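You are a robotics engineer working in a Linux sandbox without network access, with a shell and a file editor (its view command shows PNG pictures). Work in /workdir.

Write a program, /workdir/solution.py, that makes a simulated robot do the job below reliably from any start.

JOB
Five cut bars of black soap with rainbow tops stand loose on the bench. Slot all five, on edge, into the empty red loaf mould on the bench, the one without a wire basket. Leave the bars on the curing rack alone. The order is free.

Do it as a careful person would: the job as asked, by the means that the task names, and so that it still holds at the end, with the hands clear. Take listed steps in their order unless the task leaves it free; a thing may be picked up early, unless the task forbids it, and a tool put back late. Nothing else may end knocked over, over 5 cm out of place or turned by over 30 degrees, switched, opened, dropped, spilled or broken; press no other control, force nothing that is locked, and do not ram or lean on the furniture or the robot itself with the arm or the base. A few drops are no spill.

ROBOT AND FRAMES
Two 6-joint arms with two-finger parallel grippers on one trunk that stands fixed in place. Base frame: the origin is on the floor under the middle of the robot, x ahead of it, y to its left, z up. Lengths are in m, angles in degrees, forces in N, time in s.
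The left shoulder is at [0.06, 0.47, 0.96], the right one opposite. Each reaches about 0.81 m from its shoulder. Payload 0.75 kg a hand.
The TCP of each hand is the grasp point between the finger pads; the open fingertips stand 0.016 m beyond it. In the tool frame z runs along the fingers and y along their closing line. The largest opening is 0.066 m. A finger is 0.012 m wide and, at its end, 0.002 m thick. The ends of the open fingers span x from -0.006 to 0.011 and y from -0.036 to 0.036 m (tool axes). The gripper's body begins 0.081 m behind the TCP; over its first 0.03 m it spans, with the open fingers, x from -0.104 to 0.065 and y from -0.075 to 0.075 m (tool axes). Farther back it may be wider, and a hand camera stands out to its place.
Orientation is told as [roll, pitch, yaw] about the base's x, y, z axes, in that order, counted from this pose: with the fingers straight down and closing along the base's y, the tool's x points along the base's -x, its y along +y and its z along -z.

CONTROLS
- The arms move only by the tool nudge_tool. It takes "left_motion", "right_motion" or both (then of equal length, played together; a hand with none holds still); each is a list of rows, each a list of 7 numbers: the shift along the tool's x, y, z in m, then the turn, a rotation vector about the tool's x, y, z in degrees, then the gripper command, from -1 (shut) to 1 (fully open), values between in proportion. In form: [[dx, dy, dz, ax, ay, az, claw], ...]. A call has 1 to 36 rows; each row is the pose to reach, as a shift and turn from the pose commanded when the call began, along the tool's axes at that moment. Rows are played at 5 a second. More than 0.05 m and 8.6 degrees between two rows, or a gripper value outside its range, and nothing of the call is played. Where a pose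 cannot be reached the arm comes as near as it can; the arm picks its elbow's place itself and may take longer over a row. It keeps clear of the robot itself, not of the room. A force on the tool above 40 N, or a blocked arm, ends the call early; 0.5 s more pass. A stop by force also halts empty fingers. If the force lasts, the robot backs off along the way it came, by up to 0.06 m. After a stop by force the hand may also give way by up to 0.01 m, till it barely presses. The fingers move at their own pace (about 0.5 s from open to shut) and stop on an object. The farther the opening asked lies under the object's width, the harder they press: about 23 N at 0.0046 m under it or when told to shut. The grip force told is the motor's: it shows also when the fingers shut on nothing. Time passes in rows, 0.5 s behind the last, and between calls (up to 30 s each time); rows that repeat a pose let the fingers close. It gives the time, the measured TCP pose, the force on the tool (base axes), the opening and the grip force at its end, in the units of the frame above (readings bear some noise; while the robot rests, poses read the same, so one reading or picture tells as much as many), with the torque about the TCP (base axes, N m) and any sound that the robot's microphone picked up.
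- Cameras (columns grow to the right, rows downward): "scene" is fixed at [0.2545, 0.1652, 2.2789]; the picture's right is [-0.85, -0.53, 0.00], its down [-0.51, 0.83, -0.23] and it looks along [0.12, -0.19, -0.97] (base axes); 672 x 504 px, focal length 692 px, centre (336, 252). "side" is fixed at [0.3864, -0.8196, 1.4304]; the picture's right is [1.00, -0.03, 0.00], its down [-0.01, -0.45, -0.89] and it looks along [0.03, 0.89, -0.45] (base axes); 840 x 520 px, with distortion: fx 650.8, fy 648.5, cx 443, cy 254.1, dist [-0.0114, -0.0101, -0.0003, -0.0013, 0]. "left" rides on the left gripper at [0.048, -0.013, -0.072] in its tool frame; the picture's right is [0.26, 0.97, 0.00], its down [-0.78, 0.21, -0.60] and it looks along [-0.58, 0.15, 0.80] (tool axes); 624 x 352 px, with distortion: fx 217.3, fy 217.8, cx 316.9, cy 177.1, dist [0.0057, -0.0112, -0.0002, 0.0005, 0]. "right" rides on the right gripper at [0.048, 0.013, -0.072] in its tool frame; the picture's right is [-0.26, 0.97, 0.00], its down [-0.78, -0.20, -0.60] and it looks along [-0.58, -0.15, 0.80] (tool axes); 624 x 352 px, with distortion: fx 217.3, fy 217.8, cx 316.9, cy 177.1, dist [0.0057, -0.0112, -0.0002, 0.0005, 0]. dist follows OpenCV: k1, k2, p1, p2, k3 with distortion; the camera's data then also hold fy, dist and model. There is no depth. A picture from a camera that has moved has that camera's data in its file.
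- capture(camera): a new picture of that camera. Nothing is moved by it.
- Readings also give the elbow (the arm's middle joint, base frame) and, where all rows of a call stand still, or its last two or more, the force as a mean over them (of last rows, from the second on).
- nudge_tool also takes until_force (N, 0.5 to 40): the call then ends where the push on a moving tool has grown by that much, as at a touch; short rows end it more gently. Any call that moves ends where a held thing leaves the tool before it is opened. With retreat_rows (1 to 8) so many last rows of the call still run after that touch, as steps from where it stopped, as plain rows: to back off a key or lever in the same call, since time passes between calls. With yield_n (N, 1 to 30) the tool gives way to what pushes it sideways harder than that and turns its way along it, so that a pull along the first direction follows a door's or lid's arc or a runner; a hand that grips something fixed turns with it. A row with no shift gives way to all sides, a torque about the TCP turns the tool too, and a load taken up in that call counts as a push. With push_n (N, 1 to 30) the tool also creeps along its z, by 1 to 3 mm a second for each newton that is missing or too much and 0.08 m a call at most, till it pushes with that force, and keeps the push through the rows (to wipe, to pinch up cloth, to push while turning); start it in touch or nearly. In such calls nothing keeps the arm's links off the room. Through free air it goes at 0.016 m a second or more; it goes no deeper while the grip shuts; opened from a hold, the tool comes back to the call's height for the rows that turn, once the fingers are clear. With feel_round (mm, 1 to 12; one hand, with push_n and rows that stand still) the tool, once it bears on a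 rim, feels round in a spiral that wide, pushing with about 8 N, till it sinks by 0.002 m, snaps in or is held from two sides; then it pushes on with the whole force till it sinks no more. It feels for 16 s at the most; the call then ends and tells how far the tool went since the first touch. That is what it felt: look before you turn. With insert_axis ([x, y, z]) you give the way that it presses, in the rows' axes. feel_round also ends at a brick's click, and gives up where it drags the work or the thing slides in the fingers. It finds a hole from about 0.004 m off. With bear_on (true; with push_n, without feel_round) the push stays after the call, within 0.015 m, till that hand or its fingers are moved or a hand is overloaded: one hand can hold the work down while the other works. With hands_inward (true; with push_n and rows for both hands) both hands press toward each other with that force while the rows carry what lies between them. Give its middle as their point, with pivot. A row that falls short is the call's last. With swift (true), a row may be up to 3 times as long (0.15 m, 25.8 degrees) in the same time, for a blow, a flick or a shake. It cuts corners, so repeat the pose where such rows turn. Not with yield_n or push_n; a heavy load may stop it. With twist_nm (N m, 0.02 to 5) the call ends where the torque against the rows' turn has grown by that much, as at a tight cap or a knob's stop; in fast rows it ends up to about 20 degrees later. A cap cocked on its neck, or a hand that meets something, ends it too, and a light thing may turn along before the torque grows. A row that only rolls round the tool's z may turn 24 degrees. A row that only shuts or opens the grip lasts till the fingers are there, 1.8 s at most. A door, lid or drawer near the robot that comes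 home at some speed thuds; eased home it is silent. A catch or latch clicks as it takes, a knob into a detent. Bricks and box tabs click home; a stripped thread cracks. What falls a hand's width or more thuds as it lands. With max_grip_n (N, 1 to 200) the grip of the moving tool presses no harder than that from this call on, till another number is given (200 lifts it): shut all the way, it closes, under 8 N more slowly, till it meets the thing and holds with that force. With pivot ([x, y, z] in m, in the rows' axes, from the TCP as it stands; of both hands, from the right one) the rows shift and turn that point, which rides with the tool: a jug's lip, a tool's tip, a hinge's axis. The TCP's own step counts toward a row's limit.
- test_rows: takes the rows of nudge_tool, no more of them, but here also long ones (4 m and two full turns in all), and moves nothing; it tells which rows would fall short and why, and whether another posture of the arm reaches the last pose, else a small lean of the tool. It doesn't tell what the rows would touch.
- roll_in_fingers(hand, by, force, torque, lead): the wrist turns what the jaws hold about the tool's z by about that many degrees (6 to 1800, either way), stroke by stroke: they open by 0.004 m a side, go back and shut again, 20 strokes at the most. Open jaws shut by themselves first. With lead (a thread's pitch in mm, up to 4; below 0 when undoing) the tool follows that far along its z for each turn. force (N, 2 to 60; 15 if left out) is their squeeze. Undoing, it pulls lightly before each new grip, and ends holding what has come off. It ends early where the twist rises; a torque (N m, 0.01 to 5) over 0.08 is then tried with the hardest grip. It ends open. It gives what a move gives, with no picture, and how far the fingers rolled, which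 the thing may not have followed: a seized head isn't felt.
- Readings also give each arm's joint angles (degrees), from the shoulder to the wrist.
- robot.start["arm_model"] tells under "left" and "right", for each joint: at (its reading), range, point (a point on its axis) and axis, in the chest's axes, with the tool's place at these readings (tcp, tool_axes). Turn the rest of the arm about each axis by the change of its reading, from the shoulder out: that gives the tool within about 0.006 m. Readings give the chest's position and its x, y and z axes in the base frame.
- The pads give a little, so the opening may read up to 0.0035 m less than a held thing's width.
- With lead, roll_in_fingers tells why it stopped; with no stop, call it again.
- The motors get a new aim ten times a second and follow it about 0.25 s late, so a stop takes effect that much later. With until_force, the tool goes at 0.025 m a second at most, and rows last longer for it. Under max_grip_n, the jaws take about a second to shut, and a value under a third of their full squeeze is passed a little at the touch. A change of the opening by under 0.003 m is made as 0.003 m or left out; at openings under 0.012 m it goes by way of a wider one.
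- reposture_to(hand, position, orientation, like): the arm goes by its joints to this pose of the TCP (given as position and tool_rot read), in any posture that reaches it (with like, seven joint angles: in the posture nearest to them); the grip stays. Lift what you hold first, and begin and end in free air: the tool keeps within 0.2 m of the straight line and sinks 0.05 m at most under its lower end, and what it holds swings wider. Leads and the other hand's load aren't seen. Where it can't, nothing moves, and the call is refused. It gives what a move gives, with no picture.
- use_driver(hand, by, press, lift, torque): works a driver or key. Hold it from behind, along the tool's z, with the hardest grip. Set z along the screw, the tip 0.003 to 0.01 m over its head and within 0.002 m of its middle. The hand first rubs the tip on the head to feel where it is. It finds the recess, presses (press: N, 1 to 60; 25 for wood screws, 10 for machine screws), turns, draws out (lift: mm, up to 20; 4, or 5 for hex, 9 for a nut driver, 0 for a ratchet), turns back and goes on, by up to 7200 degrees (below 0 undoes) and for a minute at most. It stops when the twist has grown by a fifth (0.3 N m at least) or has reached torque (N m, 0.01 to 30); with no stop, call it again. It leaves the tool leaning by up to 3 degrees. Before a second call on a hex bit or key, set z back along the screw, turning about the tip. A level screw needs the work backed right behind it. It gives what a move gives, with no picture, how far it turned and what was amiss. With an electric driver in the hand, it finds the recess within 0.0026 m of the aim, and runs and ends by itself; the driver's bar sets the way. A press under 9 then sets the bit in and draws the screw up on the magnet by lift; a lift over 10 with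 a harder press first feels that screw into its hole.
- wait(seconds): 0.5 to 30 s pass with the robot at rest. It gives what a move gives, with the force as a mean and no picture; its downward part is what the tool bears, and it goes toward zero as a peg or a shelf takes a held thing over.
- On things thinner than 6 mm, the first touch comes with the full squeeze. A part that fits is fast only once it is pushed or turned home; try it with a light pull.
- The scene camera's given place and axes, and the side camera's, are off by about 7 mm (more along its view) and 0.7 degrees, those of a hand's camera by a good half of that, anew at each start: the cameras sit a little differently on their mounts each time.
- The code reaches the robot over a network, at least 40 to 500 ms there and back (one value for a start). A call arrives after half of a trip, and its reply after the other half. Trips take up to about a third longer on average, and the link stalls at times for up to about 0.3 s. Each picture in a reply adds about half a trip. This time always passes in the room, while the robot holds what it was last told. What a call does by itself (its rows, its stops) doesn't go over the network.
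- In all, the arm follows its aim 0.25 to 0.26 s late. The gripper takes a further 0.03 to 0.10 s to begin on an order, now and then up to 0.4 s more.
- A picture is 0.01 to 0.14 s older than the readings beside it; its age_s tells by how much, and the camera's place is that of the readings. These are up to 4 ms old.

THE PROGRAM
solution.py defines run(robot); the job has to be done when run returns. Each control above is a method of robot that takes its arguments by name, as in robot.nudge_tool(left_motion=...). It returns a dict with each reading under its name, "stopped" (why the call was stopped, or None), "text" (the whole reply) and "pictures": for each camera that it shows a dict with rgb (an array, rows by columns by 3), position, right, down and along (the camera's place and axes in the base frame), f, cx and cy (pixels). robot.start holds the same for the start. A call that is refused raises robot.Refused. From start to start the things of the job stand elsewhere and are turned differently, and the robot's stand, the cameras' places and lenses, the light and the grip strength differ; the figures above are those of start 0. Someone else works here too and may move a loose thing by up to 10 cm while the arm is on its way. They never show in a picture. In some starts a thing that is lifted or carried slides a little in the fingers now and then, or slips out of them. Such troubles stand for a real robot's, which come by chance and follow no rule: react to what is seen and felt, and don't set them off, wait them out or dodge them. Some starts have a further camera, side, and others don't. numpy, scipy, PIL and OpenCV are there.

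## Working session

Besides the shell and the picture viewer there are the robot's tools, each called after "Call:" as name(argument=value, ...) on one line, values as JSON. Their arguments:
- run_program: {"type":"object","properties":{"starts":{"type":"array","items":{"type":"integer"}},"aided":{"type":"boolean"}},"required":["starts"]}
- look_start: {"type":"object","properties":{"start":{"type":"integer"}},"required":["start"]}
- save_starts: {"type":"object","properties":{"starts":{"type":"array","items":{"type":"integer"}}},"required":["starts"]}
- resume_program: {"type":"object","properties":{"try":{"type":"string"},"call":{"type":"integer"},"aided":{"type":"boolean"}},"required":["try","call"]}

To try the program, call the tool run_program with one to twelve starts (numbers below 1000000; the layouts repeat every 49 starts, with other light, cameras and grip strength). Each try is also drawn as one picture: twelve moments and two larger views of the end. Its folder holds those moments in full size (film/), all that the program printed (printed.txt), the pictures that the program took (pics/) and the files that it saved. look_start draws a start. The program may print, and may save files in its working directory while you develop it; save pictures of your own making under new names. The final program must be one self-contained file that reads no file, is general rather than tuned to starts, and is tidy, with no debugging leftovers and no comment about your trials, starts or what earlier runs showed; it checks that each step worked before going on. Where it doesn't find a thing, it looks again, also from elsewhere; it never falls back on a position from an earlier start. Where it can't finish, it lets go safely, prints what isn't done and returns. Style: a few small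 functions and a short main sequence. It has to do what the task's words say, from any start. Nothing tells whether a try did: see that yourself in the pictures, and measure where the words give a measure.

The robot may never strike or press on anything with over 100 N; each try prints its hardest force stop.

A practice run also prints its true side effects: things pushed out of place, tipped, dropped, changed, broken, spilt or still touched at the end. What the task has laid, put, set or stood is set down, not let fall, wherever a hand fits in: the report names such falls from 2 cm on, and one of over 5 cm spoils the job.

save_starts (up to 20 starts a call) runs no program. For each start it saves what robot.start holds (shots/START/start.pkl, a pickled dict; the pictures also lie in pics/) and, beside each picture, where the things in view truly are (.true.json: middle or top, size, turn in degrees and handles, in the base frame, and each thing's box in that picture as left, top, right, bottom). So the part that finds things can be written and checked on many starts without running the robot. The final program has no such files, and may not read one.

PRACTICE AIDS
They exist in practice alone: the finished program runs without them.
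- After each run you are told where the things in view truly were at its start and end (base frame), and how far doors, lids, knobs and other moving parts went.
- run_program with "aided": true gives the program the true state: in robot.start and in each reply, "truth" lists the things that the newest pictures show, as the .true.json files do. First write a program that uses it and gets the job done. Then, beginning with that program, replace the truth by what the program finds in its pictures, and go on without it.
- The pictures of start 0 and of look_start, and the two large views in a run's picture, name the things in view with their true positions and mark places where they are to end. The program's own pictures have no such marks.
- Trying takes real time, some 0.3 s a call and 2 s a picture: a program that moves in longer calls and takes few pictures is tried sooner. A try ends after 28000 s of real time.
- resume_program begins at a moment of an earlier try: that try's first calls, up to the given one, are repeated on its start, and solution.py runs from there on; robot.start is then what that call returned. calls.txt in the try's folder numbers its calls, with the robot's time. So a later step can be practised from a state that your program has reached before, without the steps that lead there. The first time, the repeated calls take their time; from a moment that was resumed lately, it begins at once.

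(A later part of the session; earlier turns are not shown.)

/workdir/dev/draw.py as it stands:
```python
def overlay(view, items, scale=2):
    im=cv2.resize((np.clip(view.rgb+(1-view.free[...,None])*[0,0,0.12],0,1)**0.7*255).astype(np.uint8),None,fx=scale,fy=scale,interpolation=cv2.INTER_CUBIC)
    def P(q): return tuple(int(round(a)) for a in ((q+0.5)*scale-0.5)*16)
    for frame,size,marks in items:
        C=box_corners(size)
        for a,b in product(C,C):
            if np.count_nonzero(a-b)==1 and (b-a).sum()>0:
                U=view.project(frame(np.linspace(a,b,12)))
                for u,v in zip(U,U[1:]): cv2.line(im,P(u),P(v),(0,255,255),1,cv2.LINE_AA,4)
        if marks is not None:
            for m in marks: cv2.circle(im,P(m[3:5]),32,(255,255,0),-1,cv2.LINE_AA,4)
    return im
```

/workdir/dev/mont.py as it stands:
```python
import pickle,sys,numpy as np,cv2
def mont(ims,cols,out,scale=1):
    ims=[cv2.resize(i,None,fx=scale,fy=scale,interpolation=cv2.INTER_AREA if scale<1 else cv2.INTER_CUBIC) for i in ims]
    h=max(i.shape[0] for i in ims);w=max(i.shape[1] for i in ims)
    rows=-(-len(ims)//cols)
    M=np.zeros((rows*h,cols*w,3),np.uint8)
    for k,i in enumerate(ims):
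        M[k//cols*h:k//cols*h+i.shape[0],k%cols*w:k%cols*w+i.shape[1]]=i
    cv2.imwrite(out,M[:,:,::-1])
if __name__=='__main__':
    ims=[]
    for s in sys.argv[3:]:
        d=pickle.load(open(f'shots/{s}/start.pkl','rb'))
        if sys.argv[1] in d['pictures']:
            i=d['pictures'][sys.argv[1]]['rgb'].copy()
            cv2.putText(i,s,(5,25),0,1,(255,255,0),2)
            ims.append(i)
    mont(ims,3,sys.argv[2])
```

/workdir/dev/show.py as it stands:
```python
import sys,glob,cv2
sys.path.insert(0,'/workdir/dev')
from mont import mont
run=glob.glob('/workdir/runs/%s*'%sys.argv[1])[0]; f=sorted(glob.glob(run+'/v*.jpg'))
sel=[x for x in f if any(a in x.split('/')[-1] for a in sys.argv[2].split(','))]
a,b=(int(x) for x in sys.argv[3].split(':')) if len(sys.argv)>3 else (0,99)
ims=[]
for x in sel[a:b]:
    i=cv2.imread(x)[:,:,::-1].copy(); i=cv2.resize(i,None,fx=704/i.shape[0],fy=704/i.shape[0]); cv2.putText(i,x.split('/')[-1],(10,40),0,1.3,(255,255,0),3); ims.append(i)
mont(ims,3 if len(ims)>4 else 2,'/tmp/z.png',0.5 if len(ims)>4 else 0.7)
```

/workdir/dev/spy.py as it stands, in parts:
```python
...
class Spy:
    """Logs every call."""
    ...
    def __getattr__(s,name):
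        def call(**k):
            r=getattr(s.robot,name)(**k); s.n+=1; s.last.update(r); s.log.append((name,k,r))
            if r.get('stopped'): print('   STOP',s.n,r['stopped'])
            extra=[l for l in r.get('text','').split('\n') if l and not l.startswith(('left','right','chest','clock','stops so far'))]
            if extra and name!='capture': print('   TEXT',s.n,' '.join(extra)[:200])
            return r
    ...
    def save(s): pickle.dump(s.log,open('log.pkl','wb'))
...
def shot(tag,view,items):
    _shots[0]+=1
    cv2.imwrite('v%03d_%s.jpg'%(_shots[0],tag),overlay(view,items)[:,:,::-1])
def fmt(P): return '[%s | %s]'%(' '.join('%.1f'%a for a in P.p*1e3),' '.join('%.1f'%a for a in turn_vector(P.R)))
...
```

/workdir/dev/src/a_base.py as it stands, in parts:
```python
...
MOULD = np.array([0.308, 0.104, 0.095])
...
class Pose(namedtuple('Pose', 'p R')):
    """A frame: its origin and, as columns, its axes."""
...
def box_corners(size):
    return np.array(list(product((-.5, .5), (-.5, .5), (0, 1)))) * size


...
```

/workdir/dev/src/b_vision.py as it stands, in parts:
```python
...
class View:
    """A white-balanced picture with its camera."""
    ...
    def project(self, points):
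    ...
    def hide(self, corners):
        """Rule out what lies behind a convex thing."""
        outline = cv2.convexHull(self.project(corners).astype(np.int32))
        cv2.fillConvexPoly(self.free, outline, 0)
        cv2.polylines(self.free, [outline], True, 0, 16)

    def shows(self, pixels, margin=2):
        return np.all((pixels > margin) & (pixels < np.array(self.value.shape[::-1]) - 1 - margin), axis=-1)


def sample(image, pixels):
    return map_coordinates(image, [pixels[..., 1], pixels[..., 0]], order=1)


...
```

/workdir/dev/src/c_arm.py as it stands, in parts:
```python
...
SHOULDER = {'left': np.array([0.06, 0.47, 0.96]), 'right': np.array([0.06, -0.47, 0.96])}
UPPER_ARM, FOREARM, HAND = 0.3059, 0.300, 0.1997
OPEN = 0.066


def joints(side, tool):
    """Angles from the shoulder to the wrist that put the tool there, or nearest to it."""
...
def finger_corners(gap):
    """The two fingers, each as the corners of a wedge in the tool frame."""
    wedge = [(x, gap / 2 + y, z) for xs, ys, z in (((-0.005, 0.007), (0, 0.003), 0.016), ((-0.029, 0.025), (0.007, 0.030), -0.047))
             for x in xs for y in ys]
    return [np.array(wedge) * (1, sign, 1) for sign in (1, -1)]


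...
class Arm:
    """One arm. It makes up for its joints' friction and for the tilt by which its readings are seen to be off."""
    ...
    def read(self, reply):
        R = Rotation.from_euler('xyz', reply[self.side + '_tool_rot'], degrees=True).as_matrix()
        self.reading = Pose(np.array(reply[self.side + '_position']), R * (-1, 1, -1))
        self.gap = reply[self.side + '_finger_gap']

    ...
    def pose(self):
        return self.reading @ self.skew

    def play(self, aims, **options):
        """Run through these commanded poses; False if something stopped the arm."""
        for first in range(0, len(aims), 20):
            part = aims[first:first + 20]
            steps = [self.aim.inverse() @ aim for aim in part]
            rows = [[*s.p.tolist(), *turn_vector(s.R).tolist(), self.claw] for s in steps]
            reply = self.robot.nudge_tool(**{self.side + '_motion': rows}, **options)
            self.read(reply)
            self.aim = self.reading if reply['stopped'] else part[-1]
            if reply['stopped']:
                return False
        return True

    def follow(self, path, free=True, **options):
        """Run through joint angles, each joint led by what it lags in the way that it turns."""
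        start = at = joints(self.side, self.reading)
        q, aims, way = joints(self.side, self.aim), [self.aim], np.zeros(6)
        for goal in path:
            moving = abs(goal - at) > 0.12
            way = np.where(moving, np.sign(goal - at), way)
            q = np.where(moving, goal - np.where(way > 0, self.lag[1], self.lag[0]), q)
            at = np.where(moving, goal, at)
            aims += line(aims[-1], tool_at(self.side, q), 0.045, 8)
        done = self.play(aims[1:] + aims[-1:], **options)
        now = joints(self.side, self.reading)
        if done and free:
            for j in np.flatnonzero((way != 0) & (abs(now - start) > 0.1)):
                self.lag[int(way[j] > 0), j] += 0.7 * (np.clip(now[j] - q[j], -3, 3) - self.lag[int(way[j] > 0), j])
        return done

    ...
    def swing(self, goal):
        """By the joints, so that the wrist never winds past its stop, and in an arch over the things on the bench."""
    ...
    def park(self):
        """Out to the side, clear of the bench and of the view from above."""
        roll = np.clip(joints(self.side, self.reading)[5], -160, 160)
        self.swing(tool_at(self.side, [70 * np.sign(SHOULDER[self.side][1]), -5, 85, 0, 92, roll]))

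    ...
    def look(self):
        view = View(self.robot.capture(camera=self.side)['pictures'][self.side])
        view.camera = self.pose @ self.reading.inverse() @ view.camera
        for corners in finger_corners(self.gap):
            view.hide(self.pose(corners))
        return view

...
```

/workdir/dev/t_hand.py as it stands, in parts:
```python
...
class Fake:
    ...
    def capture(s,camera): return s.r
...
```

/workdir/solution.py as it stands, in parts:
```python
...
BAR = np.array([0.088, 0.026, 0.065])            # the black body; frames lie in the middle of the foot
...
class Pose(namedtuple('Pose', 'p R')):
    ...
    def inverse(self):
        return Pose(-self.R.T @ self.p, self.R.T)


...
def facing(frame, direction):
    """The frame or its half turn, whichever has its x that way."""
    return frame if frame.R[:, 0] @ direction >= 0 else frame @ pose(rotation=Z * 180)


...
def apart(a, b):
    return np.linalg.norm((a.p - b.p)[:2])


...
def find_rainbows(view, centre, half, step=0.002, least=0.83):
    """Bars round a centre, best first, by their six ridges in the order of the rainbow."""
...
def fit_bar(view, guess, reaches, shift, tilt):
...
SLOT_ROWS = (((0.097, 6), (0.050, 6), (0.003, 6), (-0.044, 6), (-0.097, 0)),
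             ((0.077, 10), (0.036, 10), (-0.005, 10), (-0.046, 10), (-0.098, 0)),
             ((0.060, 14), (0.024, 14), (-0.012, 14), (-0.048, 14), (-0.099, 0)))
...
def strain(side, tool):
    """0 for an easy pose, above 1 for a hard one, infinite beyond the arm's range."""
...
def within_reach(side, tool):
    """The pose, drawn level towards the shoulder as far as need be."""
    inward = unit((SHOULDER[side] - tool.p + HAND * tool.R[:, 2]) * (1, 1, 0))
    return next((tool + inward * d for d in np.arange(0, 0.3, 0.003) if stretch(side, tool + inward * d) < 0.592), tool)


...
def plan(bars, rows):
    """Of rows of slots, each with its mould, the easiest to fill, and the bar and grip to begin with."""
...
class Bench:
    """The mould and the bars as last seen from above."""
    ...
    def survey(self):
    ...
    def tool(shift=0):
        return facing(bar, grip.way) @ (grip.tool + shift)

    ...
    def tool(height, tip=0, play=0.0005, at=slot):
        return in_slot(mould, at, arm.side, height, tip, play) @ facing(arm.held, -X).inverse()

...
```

View /tmp/z.png

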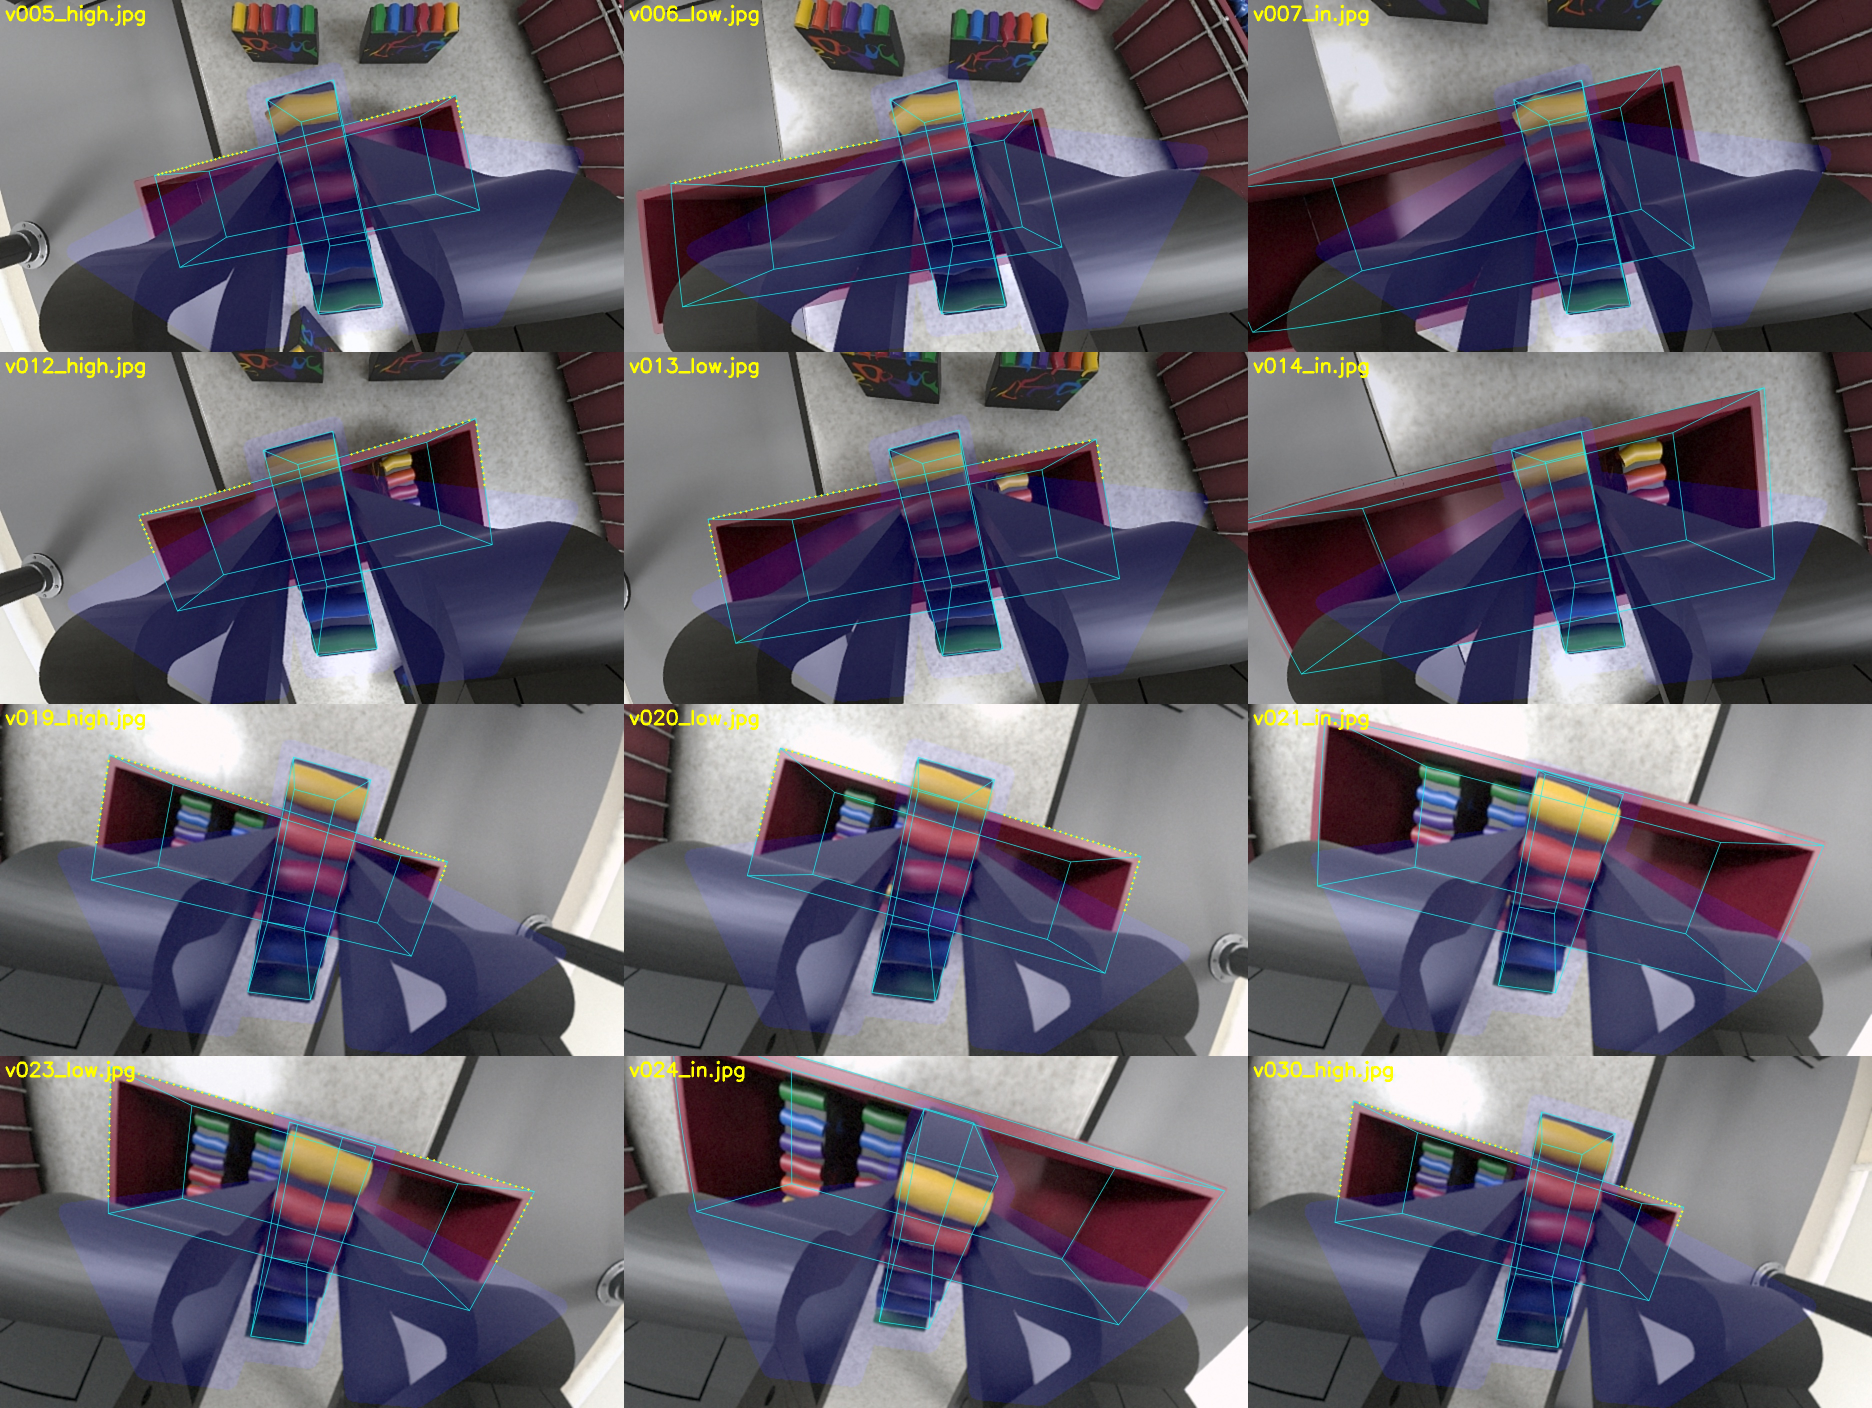

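```bash
cd /workdir/dev; cat > t_log.py <<'EOF'
import sys,pickle,time,glob
exec(''.join(open('/workdir/dev/'+f).read() for f in ('src/a_base.py','src/b_vision.py','src/c_arm.py','draw.py','spy.py')))
log=pickle.load(open(glob.glob('/workdir/runs/%s*/log.pkl'%sys.argv[1])[0],'rb')); s=sys.argv[2]
for i in range(int(sys.argv[3]),int(sys.argv[4])):
    n,k,r=log[i]
    if n=='capture': print(i,'capture',k['camera']); continue
    if s+'_motion' not in k: print(i,n,'other'); continue
    R=Rotation.from_euler('xyz',r[s+'_tool_rot'],degrees=True).as_matrix()*(-1,1,-1); P=Pose(np.array(r[s+'_position']),R)
    print(i,len(k[s+'_motion']),'t%.0f'%r['clock'],np.round(P.p,3),r[s+'_joint angles'],np.round(joints(s,P)).astype(int),r[s+'_finger_gap'],r[s+'_contact_force'],(r['stopped'] or '')[:40])
EOF
python3 t_log.py 009 right 186 220; python3 - <<'EOF'
import pickle
d=pickle.load(open('/workdir/shots/22/start.pkl','rb'))
for j in d['arm_model']['right']['joints'] if 'joints' in d['arm_model']['right'] else [d['arm_model']['right']]: print(j)
EOF
```

```text
186 capture scene
187 3 t421 [ 0.158 -0.744  1.121] [-72.3, -18.8, 0.0, 98.5, 3.0, 89.8, 137.2] [-72  -8  87   3  90 137] 0.066 [1.4, -2.5, 3.3] 
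188 20 t426 [ 0.45  -0.535  1.105] [-11.6, 17.0, 0.0, 59.6, 4.7, 115.4, 61.3] [-12  28  48   5 115  61] 0.066 [-15.6, 2.7, -8.3] 
189 15 t428 [ 0.469 -0.348  1.075] [14.9, 31.3, 0.0, 44.0, 4.5, 125.3, 29.4] [ 15  43  33   4 125  29] 0.066 [-26.3, -8.5, -12.9] 
190 capture right
191 20 t434 [ 0.102 -0.649  1.156] [-88.2, -34.0, 0.0, 102.6, 10.7, 105.5, 17.4] [-88 -23  91  11 105  17] 0.066 [1.4, -8.9, 9.8] 
192 9 t437 [-0.058 -0.594  1.132] [-155.6, -36.7, 0.0, 110.2, 19.6, 105.0, -17.7] [-156  -25   99   20  105  -18] 0.066 [1.9, -0.8, 6.6] 
193 capture scene
194 3 t440 [-0.058 -0.594  1.132] [-155.7, -36.6, 0.0, 110.3, 19.6, 104.9, -17.7] [-156  -25   99   20  105  -18] 0.066 [3.3, -0.3, 2.9] 
195 20 t441 [-0.078 -0.549  1.126] [-174.9, -35.7, 0.0, 111.2, 20.5, 109.2, -30.1] [-175  -24  100   21  109  -30] 0.066 [0.6, -1.9, 4.7] 
196 20 t446 [ 0.303 -0.778  1.052] [-51.8, 18.1, 0.0, 68.7, 0.2, 109.8, 17.6] [-52  29  57   0 110  18] 0.066 [-12.0, 15.6, -8.2] 
197 9 t448 [ 0.49  -0.67   0.951] [-23.9, 52.5, 0.0, 32.1, -3.1, 125.1, 18.3] [-24  64  21  -3 125  18] 0.066 [-30.2, 11.6, -1.7] 
198 capture right
199 20 t454 [-0.036 -0.807  1.064] [-103.5, -3.4, 0.0, 93.3, -4.3, 87.8, 27.9] [-103    8   82   -4   88   28] 0.066 [-2.4, -16.3, 6.6] 
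200 12 t458 [-0.09  -0.614  1.099] [-144.6, -42.9, 0.0, 120.9, 9.0, 80.5, 10.1] [-145  -32  110    9   80   10] 0.066 [-5.7, -7.9, 7.4] 
201 capture scene
202 3 t460 [-0.09  -0.614  1.099] [-144.7, -43.0, 0.0, 121.0, 9.0, 80.5, 10.1] [-145  -32  110    9   80   10] 0.066 [-5.1, -6.4, 6.2] 
203 20 t462 [-0.079 -0.54   1.077] [-174.2, -54.5, 0.0, 130.0, 16.2, 85.1, -0.6] [-174  -43  119   16   85   -1] 0.066 [-6.7, -18.3, 6.8] 
204 20 t467 [ 0.22  -0.808  1.014] [-63.8, 11.4, 0.0, 85.0, -1.7, 95.8, 27.8] [-64  23  74  -2  96  28] 0.066 [-7.2, 15.7, -6.7] 
205 13 t470 [ 0.444 -0.737  0.924] [-34.3, 51.0, 0.0, 40.6, -1.4, 119.7, 17.6] [-34  62  29  -1 120  18] 0.066 [29.3, -15.5, 9.7] stopped in row 12 (right hand): the forc
206 capture right
207 20 t476 [ 0.163 -0.753  1.12 ] [-71.1, -13.3, 0.0, 93.2, 1.7, 95.2, 17.0] [-71  -2  82   2  95  17] 0.066 [5.7, -12.7, 9.3] 
208 capture scene
209 3 t479 [ 0.163 -0.753  1.12 ] [-71.1, -13.4, 0.0, 93.3, 1.7, 95.1, 17.0] [-71  -2  82   2  95  17] 0.066 [5.7, -11.5, 6.9] 
210 20 t484 [ 0.459 -0.394  1.093] [9.2, 26.3, 0.0, 48.8, 3.7, 125.4, 10.7] [  9  37  38   4 125  11] 0.066 [-25.6, -3.4, -13.0] 
211 7 t485 [ 0.458 -0.376  1.088] [11.7, 27.3, 0.0, 48.4, 3.9, 125.7, 10.4] [ 12  39  37   4 126  10] 0.066 [-25.0, -5.4, -13.3] 
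212 capture right
213 3 t487 [ 0.458 -0.376  1.088] [11.8, 27.3, 0.0, 48.3, 4.0, 125.6, 10.1] [ 12  39  37   4 126  10] 0.055 [-10.8, -1.8, -4.9] 
214 11 t490 [ 0.455 -0.395  1.02 ] [8.1, 23.3, 0.0, 68.1, 5.6, 109.7, -0.7] [  8  34  57   6 110  -1] 0.055 [3.5, -0.1, 6.6] 
215 capture right
216 16 t495 [ 0.458 -0.393  0.98 ] [8.3, 26.9, 0.0, 70.6, 5.7, 106.5, -1.4] [  8  38  59   6 107  -1] 0.055 [-20.5, -3.6, -6.2] 
217 7 t497 [ 0.434 -0.39   1.107] [9.3, 21.2, 0.0, 54.5, 6.3, 125.5, 2.5] [  9  32  43   6 125   3] 0.055 [-14.0, -3.3, -10.6] 
218 20 t503 [ 0.083 -0.754  1.108] [-96.4, -13.5, 0.0, 96.9, 16.0, 98.2, -16.0] [-96  -2  86  16  98 -16] 0.055 [-1.0, -12.9, 7.3] 
219 4 t504 [ 0.016 -0.744  1.098] [-111.3, -16.2, 0.0, 101.6, 17.0, 94.6, -18.6] [-111   -5   90   17   95  -19] 0.055 [-4.9, -12.8, 7.8] 
{'at': [49.55, 3.81, 0.0, 72.84, 0.12, 103.89, 49.42], 'range': [[-175.0, 175.0], [-104.0, 70.0], [0.0, 0.0], [2.0, 178.0], [-175.0, 175.0], [-105.0, 126.0], [-175.0, 175.0]], 'point': [[0.06, -0.47, -0.048], [0.06, -0.47, 0.0], [0.06, -0.47, 0.0], [0.1115, -0.4096, 0.2954], [0.2377, -0.2615, 0.3415], [0.3009, -0.1875, 0.3646], [0.3, -0.1881, 0.2599]], 'axis': [[0.0, 0.0, 1.0], [-0.761, 0.6487, 0.0], [0.0, 0.0, 0.0], [-0.761, 0.6487, 0.0], [0.6312, 0.7405, 0.2308], [-0.7613, 0.6484, 0.002], [-0.0077, -0.006, -1.0]], 'slides': [False, False, False, False, False, False, False], 'tcp': [0.2994, -0.1886, 0.1649], 'tool_axes': [[-1.0, -0.002, 0.0069], [-0.002, 1.0, -0.006], [-0.0069, -0.006, -1.0]]}
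```

```bash
cd /workdir/dev; python3 - <<'EOF'
import pickle,glob,numpy as np
log=pickle.load(open(glob.glob('/workdir/runs/009*/log.pkl')[0],'rb'))
for i in (188,189,191): 
    print(i,[k for k in log[i][2] if not k.startswith(('left','right'))]); print(log[i][2]['text'][:900]); print(np.round(log[i][1]['right_motion'][-1],3))
EOF
```

```text
188 ['stopped', 'text', 'clock', 'chest position', 'chest axes', 'truth', 'pictures']
clock: 425.7
left_position: [0.1449, 0.7452, 1.1099]
left_tool_rot: [-3.6, 1.9, -138.0]
left_contact_force: [3.7, 9.2, 4.7]
left_moment: [0.0, 0.07, 0.04]
left_finger_gap: 0.0334
left_finger_force: 0.1
left_joint angles: [-71.3, -15.1, 0.0, 96.7, -2.2, 95.0, 150.5]
left_elbow: [0.0528, 0.45, 1.2651]
right_position: [0.4496, -0.5349, 1.1047]
right_tool_rot: [-8.4, 9.6, -72.1]
right_contact_force: [-15.6, 2.7, -8.3]
right_moment: [-0.07, 0.03, -0.06]
right_finger_gap: 0.066
right_finger_force: 0.2
right_joint angles: [-11.6, 17.0, 0.0, 59.6, 4.7, 115.4, 61.3]
right_elbow: [0.202, -0.499, 1.23]
right joints allow a turn about the tool's z of: [110.0, -230.0]
chest position: [-0.0001, 0.0003, 0.9601]
chest axes: [[1.0, 0.0, 0.0], [0.0, 1.0, 0.0], [0.0, 0.0, 1.0]]
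[ 1.51000e-01 -3.28000e-01  1.00000e-02  2.93510e+01 -2.60900e+00
 -1.36557e+02  1.00000e+00]
189 ['stopped', 'text', 'clock', 'chest position', 'chest axes', 'truth', 'pictures']
clock: 428.4
left_position: [0.1447, 0.7449, 1.1099]
left_tool_rot: [-3.6, 1.9, -137.9]
left_contact_force: [3.1, 7.4, 3.2]
left_moment: [0.0, 0.05, 0.06]
left_finger_gap: 0.0334
left_finger_force: 0.0
left_joint angles: [-71.3, -15.2, 0.0, 96.7, -2.2, 95.0, 150.5]
left_elbow: [0.0528, 0.45, 1.2651]
right_position: [0.4692, -0.3481, 1.075]
right_tool_rot: [-6.5, 20.0, -13.8]
right_contact_force: [-26.3, -8.5, -12.9]
right_moment: [0.09, -0.3, -0.08]
right_finger_gap: 0.066
right_finger_force: 0.1
right_joint angles: [14.9, 31.3, 0.0, 44.0, 4.5, 125.3, 29.4]
right_elbow: [0.26, -0.4168, 1.185]
right hand out of reach, approached as far as the arm can: row 9 (row 9: joint 5 at its end (1 is at the shoulder); short by 0.012 m and 3.0 degrees)
right joints allow a turn about the tool's z of: [140.0, -200.0]
chest position: [-0.0001, 0.0003, 0.9601]
chest axes: [[1.0, 0.0, 0.0], [0.0, 1.0, 0.
[ 2.8700e-01  8.8000e-02  8.9000e-02  2.3868e+01  7.1550e+00 -9.3451e+01
  1.0000e+00]
191 ['stopped', 'text', 'clock', 'chest position', 'chest axes', 'truth', 'pictures']
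clock: 434.1
left_position: [0.1447, 0.7444, 1.1101]
left_tool_rot: [-3.6, 1.9, -137.9]
left_contact_force: [2.8, 6.5, 1.8]
left_moment: [0.0, 0.02, 0.06]
left_finger_gap: 0.0334
left_finger_force: 0.1
left_joint angles: [-71.3, -15.3, 0.0, 96.8, -2.2, 95.0, 150.5]
left_elbow: [0.0528, 0.45, 1.2651]
right_position: [0.1015, -0.6489, 1.156]
right_tool_rot: [11.4, -2.9, -102.5]
right_contact_force: [1.4, -8.9, 9.8]
right_moment: [-0.28, 0.05, -0.18]
right_finger_gap: 0.066
right_finger_force: 0.0
right_joint angles: [-88.2, -34.0, 0.0, 102.6, 10.7, 105.5, 17.4]
right_elbow: [0.0561, -0.3521, 1.242]
right joints allow a turn about the tool's z of: [150.0, -190.0]
chest position: [-0.0001, 0.0003, 0.9601]
chest axes: [[1.0, 0.0, 0.0], [0.0, 1.0, 0.0], [0.0, 0.0, 1.0]]
[ 3.0000e-01 -3.7000e-01  6.2000e-02 -2.6320e+01 -2.3019e+01  8.8869e+01
  1.0000e+00]
```

```bash
cd /workdir/dev; python3 - <<'EOF'
p='src/c_arm.py'; s=open(p).read()
s=s.replace("OPEN = 0.066\n","JOINT_RANGE = np.array([[-170, -85, 3, -170, -100, -173], [170, 78, 160, 170, 124, 173]])\nOPEN = 0.066\n")
s=s.replace('''            self.aim = self.reading if reply['stopped'] else part[-1]
            if reply['stopped']:
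                return False
''','''            self.aim = part[-1]
            if reply['stopped'] or 'out of reach' in reply['text']:
                self.aim = self.reading
                return False
''')
s=s.replace("q = np.where(moving, goal - np.where(way > 0, self.lag[1], self.lag[0]), q)","q = np.where(moving, goal - np.where(way > 0, self.lag[1], self.lag[0]), q).clip(*JOINT_RANGE)")
open(p,'w').write(s)
p='spy.py'; s=open(p).read()
s=s.replace("if l and not l.startswith(('left','right','chest','clock','stops so far'))]","if l and not l.startswith(('left_','right_','left joints','right joints','chest','clock','force stops'))and 'stops so far' not in l]")
open(p,'w').write(s)
EOF
cat > exp.sh <<'EOF'
#!/bin/bash
cd /workdir/dev; (cat src/[a-f]_*.py draw.py spy.py; echo "$2"; cat $1) > ../solution.py; python3 -m py_compile ../solution.py
EOF
chmod +x exp.sh
cat > e6.py <<'EOF'

def run(robot):
    robot=Spy(robot)
    arms={s:Arm(robot,s) for s in SHOULDER}
    for a in arms.values(): a.park()
    bench=Bench(robot); bench.survey()
    done=[]
    for k in range(3):
        rows=[(bench.mould,SLOT_ROWS[0][k:])]
        _,row,bar,grip,direct=plan([b for b in bench.bars if not any(b is d for d in done)],rows); done.append(bar)
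        arm=arms[grip.side]; sg=-np.sign(SHOULDER[arm.side][1]); arm.claw=-0.3
        print('PLAN',grip.side,fmt(grip.tool@pose(rotation=Y*180)))
        for j,(dx,dy) in enumerate(((0.06,0.025),(0.055,0.06),(0.035,0.08),(0.03,0.12),(0.06,-0.08),(0.05,-0.12))):
            T=facing(bar,grip.way)@(grip.tool+(dx,dy*sg,0.14-grip.tool.p[2]))
            (arm.move if j else arm.swing)(within_reach(arm.side,T))
            v=arm.look(); near=find_rainbows(v,bar.p,(0.06,0.06),0.001)
            if not near: shot('none',v,[(bar,BAR,None)]); print('none'); continue
            seen,mk=fit_bar(v,min(near,key=lambda b:apart(b,bar)),(10,6,3,2),0.015,4); shot('look',v,[(seen,BAR,mk)])
            print(robot.n,dx,dy,'%.2f'%strain(arm.side,T),fmt(facing(bar,grip.way).inverse()@facing(seen,grip.way)),len(mk),np.round(joints(arm.side,arm.reading)))
        arm.park()
    robot.save()
EOF
./exp.sh e6.py ""
```

```text
(no output)
```

Call:
run_program(starts=[22,5], aided=true)

```text
start 22: the program ran to its end; ended at 96 s after 50 calls; force stops 0; side effects: none; picture: runs/010_start22/film.png
truly, at the start (base frame, m): bar of rainbow soap middle [0.341, 0.165, 0.936], turned -17.0 degrees; spare mould top [0.329, -0.012, 0.906], turned -180.0 degrees; bar of rainbow soap middle [0.288, -0.218, 0.936], turned -65.0 degrees; bar of rainbow soap middle [0.477, 0.128, 0.936], turned 166.0 degrees; bar of rainbow soap middle [0.315, -0.112, 0.936], turned -19.0 degrees; bar of rainbow soap middle [0.427, -0.262, 0.936], turned 26.0 degrees; empty loaf mould middle [0.329, -0.012, 0.947], turned -180.0 degrees; pink spatula spoon middle [0.562, 0.258, 0.904], turned -47.0 degrees; cup of green batter middle [0.67, -0.325, 0.95], turned -80.0 degrees
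truly, at the end (base frame, m): bar of rainbow soap middle [0.341, 0.165, 0.936], turned -17.0 degrees; spare mould top [0.329, -0.012, 0.906], turned -180.0 degrees; bar of rainbow soap middle [0.288, -0.218, 0.936], turned -65.0 degrees; bar of rainbow soap middle [0.477, 0.128, 0.936], turned 166.0 degrees; bar of rainbow soap middle [0.315, -0.112, 0.936], turned -19.0 degrees; bar of rainbow soap middle [0.427, -0.262, 0.936], turned 26.0 degrees; batch card middle [0.305, 0.995, 0.9], turned 0.0 degrees; key of the stick blender middle [0.545, 0.71, 1.208], slid to -0.0 (shut 0.0, open 0.003); stick blender middle [0.57, 0.71, 1.07], turned -90.0 degrees; rubber stamp middle [0.44, 0.995, 0.939], turned -90.0 degrees
truly, parts that move: key of the stick blender slides from 0 (shut) to 3 (open) mm: -0 at the start, -0 to -0 on the way, -0 at the end; dial turns from 0 (shut) to 355 (open) degrees: 0 at the start, 0 to 0 on the way, 0 at the end; kitchen scale tare button slides from 0 (shut) to 2 (open) mm: -0 at the start, -0 to -0 on the way, -0 at the end
SURVEY call 5 score 0.83 loose 5 in 0 offset [0. 0. 0.]
PLAN right [-12.5 0.0 60.0 | 7.8 31.9 2.2]
8 0.06 0.025 0.05 [1.9 -3.2 5.7 | -4.6 -1.0 5.7] 21 [ 38.  42.  44.  32. 105.  60.]
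10 0.055 0.06 1.36 [1.1 4.7 13.5 | 4.2 2.5 1.2] 38 [ 40.  51.  29.  33. 109.  65.]
none
none
16 0.06 -0.08 0.00 [-5.7 12.9 15.2 | 4.8 4.1 0.3] 41 [ 30.  24.  72.  29. 100.  47.]
18 0.05 -0.12 0.00 [-4.5 14.0 20.3 | 4.3 3.2 0.3] 43 [27. 17. 82. 28. 99. 43.]
PLAN right [-9.0 0.0 60.0 | 0.0 25.0 0.0]
23 0.06 0.025 0.00 [-9.1 2.8 12.3 | 1.1 3.9 0.1] 65 [24.  7. 90. 26. 83. 85.]
25 0.055 0.06 0.00 [-7.4 2.1 12.0 | 1.2 3.7 0.4] 46 [25. 14. 83. 25. 84. 87.]
27 0.035 0.08 0.00 [-6.7 0.8 9.4 | 1.1 3.9 0.2] 40 [28. 18. 78. 25. 84. 89.]
29 0.03 0.12 0.00 [-4.5 0.9 10.2 | 1.5 3.6 1.2] 41 [28. 26. 67. 25. 87. 91.]
none
none
PLAN left [-9.0 0.0 60.0 | 0.0 25.0 0.0]
38 0.06 0.025 inf [0.2 12.1 -1.7 | 1.8 0.9 -1.7] 58 [-43.  52.  25. -13. 124. -30.]
none
none
none
none
none

start 5: the program ran to its end; ended at 102 s after 50 calls; force stops 0; side effects: none; picture: runs/010_start5/film.png
truly, at the start (base frame, m): bar of rainbow soap middle [0.329, 0.245, 0.936], turned -107.0 degrees; spare mould top [0.453, 0.034, 0.906], turned -172.0 degrees; bar of rainbow soap middle [0.369, -0.241, 0.936], turned 42.0 degrees; bar of rainbow soap middle [0.432, 0.263, 0.936], turned -90.0 degrees; bar of rainbow soap middle [0.325, -0.115, 0.936], turned -90.0 degrees; bar of rainbow soap middle [0.599, -0.166, 0.936], turned -127.0 degrees; empty loaf mould middle [0.453, 0.034, 0.947], turned -172.0 degrees; pink spatula spoon middle [0.612, 0.308, 0.904], turned -47.0 degrees
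truly, at the end (base frame, m): bar of rainbow soap middle [0.329, 0.245, 0.936], turned -107.0 degrees; spare mould top [0.453, 0.034, 0.906], turned -172.0 degrees; bar of rainbow soap middle [0.369, -0.241, 0.936], turned 42.0 degrees; bar of rainbow soap middle [0.432, 0.263, 0.936], turned -90.0 degrees; bar of rainbow soap middle [0.325, -0.115, 0.936], turned -90.0 degrees; bar of rainbow soap middle [0.599, -0.166, 0.936], turned -127.0 degrees; batch card middle [0.355, 1.045, 0.9], turned 0.0 degrees
truly, parts that move: kitchen scale tare button slides from 0 (shut) to 2 (open) mm: -0 at the start, -0 to -0 on the way, -0 at the end; top left drawer unit drawer slides from 0 (shut) to 475 (open) mm: 0 at the start, 0 to 0 on the way, 0 at the end; top right drawer unit drawer slides from 0 (shut) to 475 (open) mm: 0 at the start, 0 to 0 on the way, 0 at the end; microwave door turns from 0 (shut) to 100 (open) degrees: 0 at the start, 0 to 0 on the way, 0 at the end
SURVEY call 5 score 0.83 loose 5 in 0 offset [0. 0. 0.]
PLAN left [-19.0 0.0 60.0 | 0.0 45.0 0.0]
8 0.06 0.025 0.00 [1.8 7.9 -9.5 | 6.5 -1.1 2.9] 22 [-65.  29.  70.  32. 114.  48.]
none
none
none
16 0.06 -0.08 0.14 [-8.1 9.8 -6.4 | 3.8 1.0 -3.5] 32 [-57.  47.  42.  39. 118.  62.]
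18 0.05 -0.12 inf [-11.3 8.0 -6.6 | 4.3 1.3 -2.8] 34 [-53.  56.  24.  42. 121.  71.]
PLAN left [-16.0 0.0 60.0 | 0.0 39.0 0.0]
23 0.06 0.025 inf [-2.1 11.2 -3.8 | 3.9 -0.6 -4.2] 46 [-48.  47.  38.  30. 123.  52.]
none
none
none
none
none
PLAN right [-16.0 0.0 60.0 | 0.0 39.0 0.0]
38 0.06 0.025 0.00 [-10.7 -7.9 -2.3 | -0.5 -1.5 -0.1] 52 [ 16.  36.  57.  28.  58. 134.]
none
none
44 0.03 0.12 inf [-10.0 -8.8 -2.9 | -0.4 -1.0 -0.4] 30 [ 11.  54.  26.  27.  72. 135.]
46 0.06 -0.08 0.00 [-9.7 -7.8 -1.7 | -0.8 -1.1 -2.1] 26 [ 28.  24.  74.  22.  47. 144.]
48 0.05 -0.12 0.00 [-10.9 -5.0 -6.4 | -0.6 -1.0 -0.2] 29 [ 34.  23.  76.  18.  45. 151.]
```

```bash
cd /workdir/dev; python3 show.py 010_start22 look,none 0:15
```

```text
(no output)
```

View /tmp/z.png

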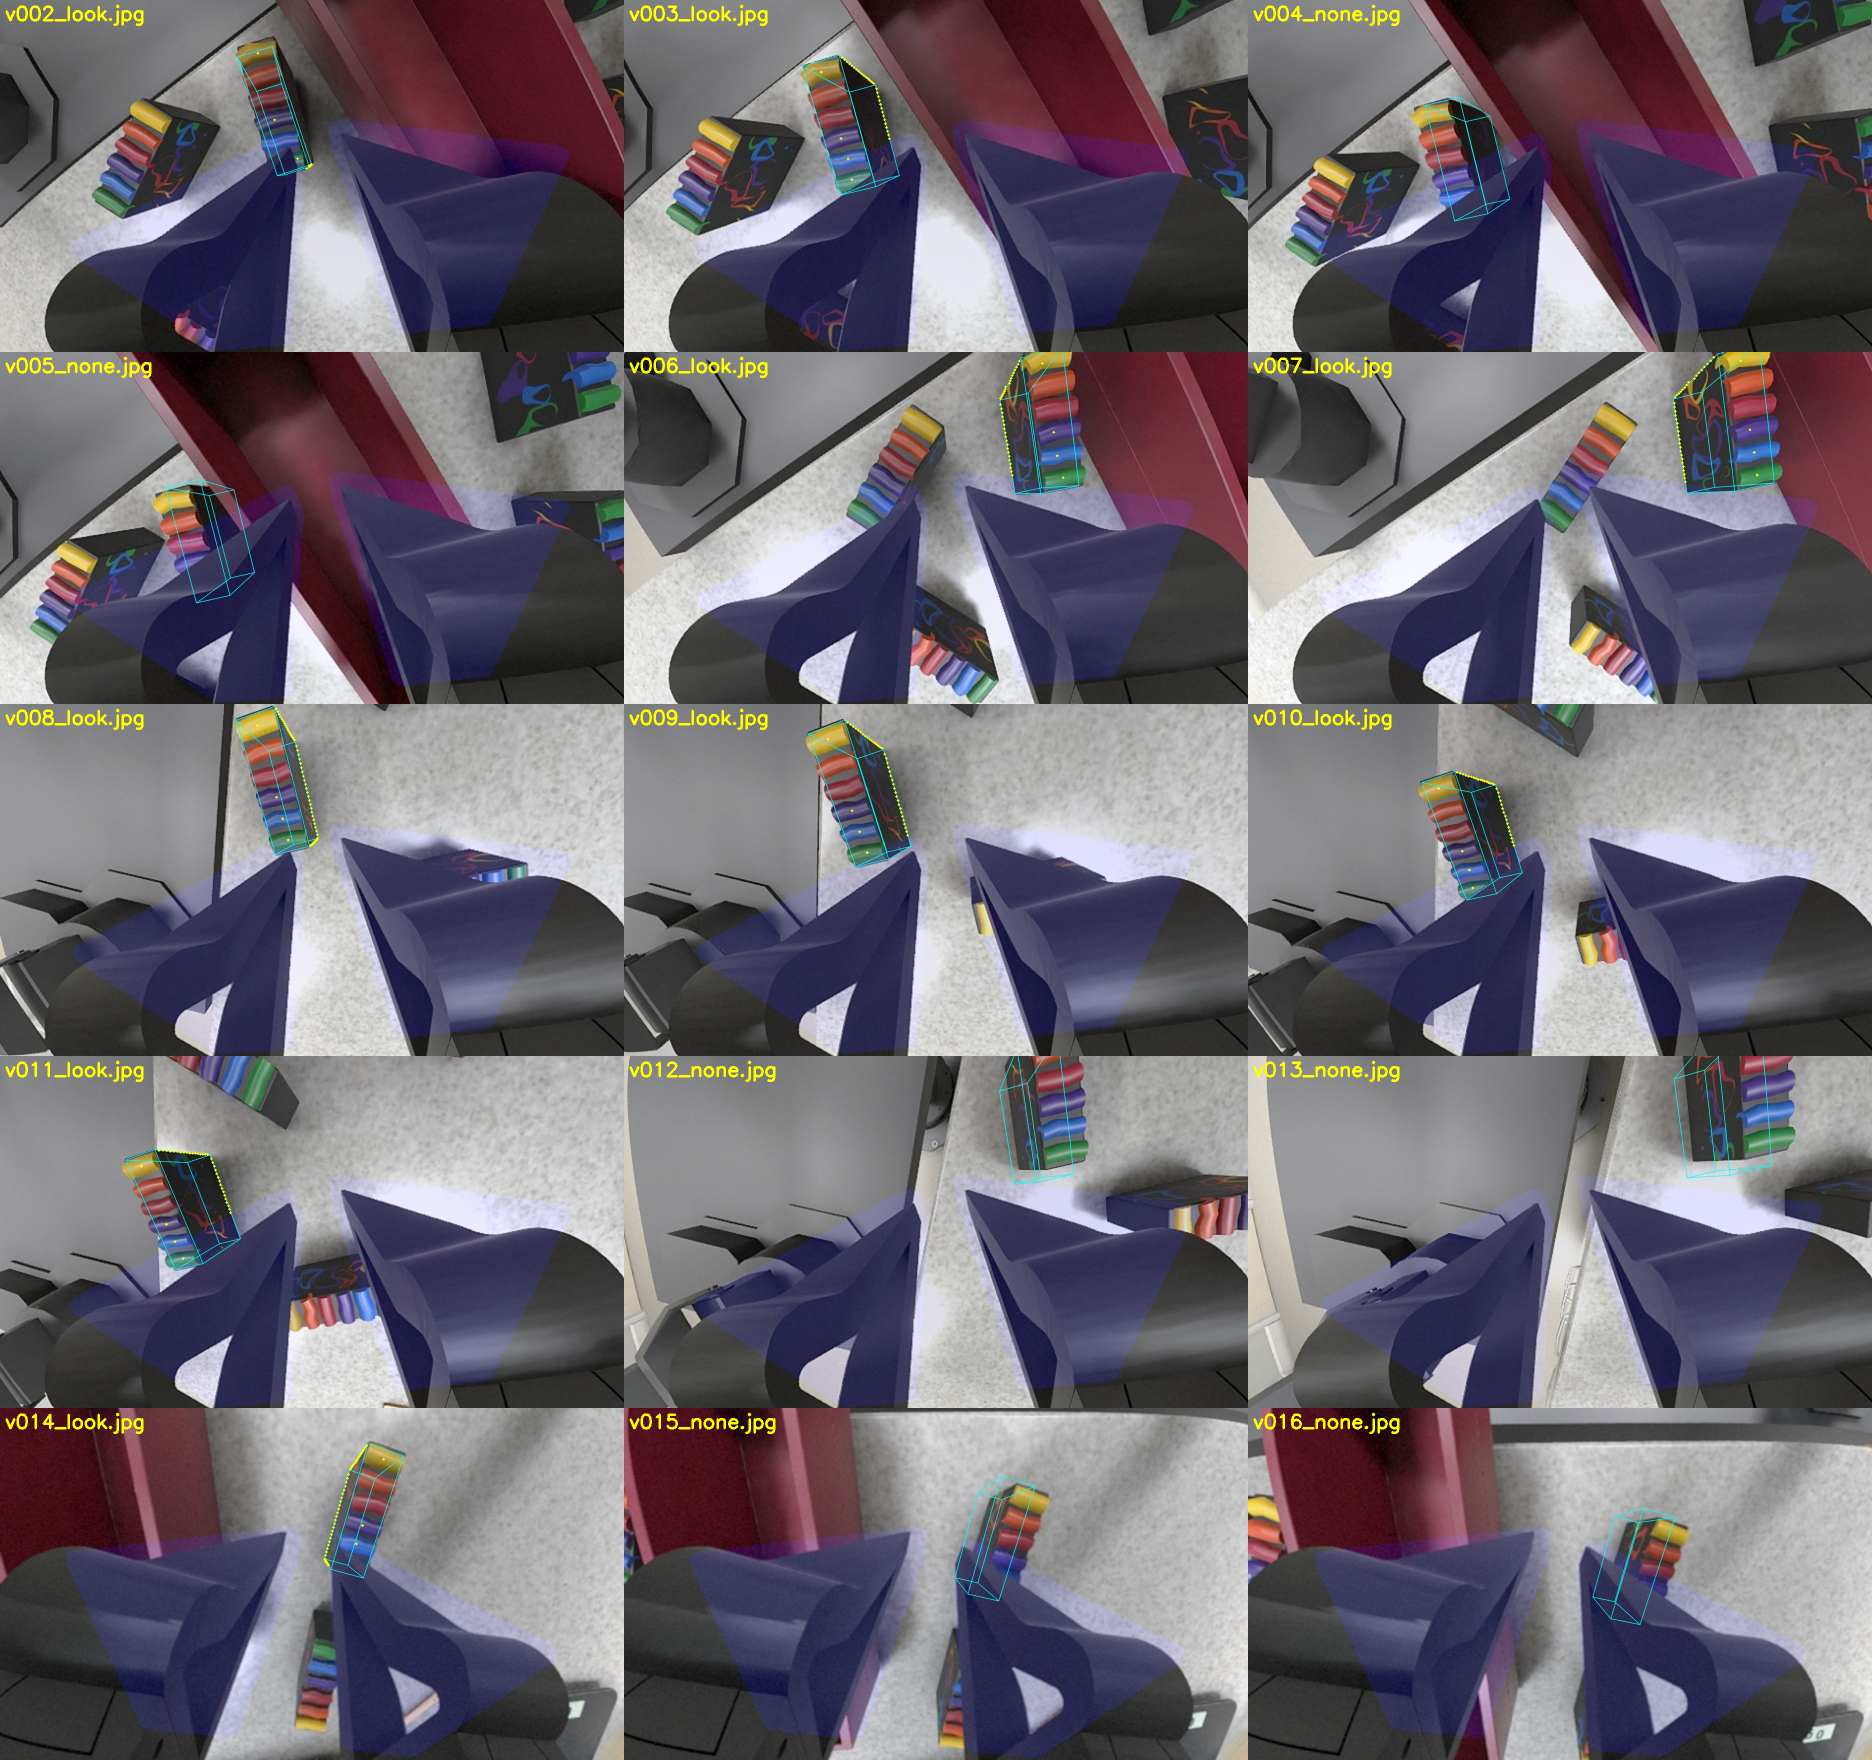

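```bash
cd /workdir/dev; cat > e7.py <<'EOF'

def run(robot):
    robot=Spy(robot)
    arms={s:Arm(robot,s) for s in SHOULDER}
    mounts={s:arms[s].reading.inverse()@View(robot.start['pictures'][s]).camera for s in SHOULDER}
    for a in arms.values(): a.park()
    bench=Bench(robot); bench.survey(); rng=np.random.default_rng(1); M=bench.mould
    C=M(box_corners(MOULD)[1::2]); 
    for side,arm in arms.items():
        v=View(robot.start['pictures'][side]); T0=pose(); v.camera=mounts[side]
        for c in finger_corners(0.01): v.hide(c)
        v.free[230:]=0
        arm.claw=-0.7; poses=[]
        while len(poses)<22:
            T=pose((rng.uniform(0.25,0.6),rng.uniform(-0.33,0.33),rng.uniform(1.05,1.17)),Z*rng.uniform(0,360))@pose(rotation=X*rng.uniform(-12,12))@pose(rotation=Y*(180+rng.uniform(5,45)))
            if strain(side,T)>2: continue
            v.camera=T@mounts[side]; px=v.project(C)
            if v.shows(px,8).all() and sample(v.free,px).min()>0.9: poses.append(T)
        poses.sort(key=lambda T:joints(side,T)[5])
        for T in poses:
            arm.swing(T); arm.robot.capture(camera=side)
        arm.park()
    robot.save()
EOF
./exp.sh e7.py ""
```

```text
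(no output)
```

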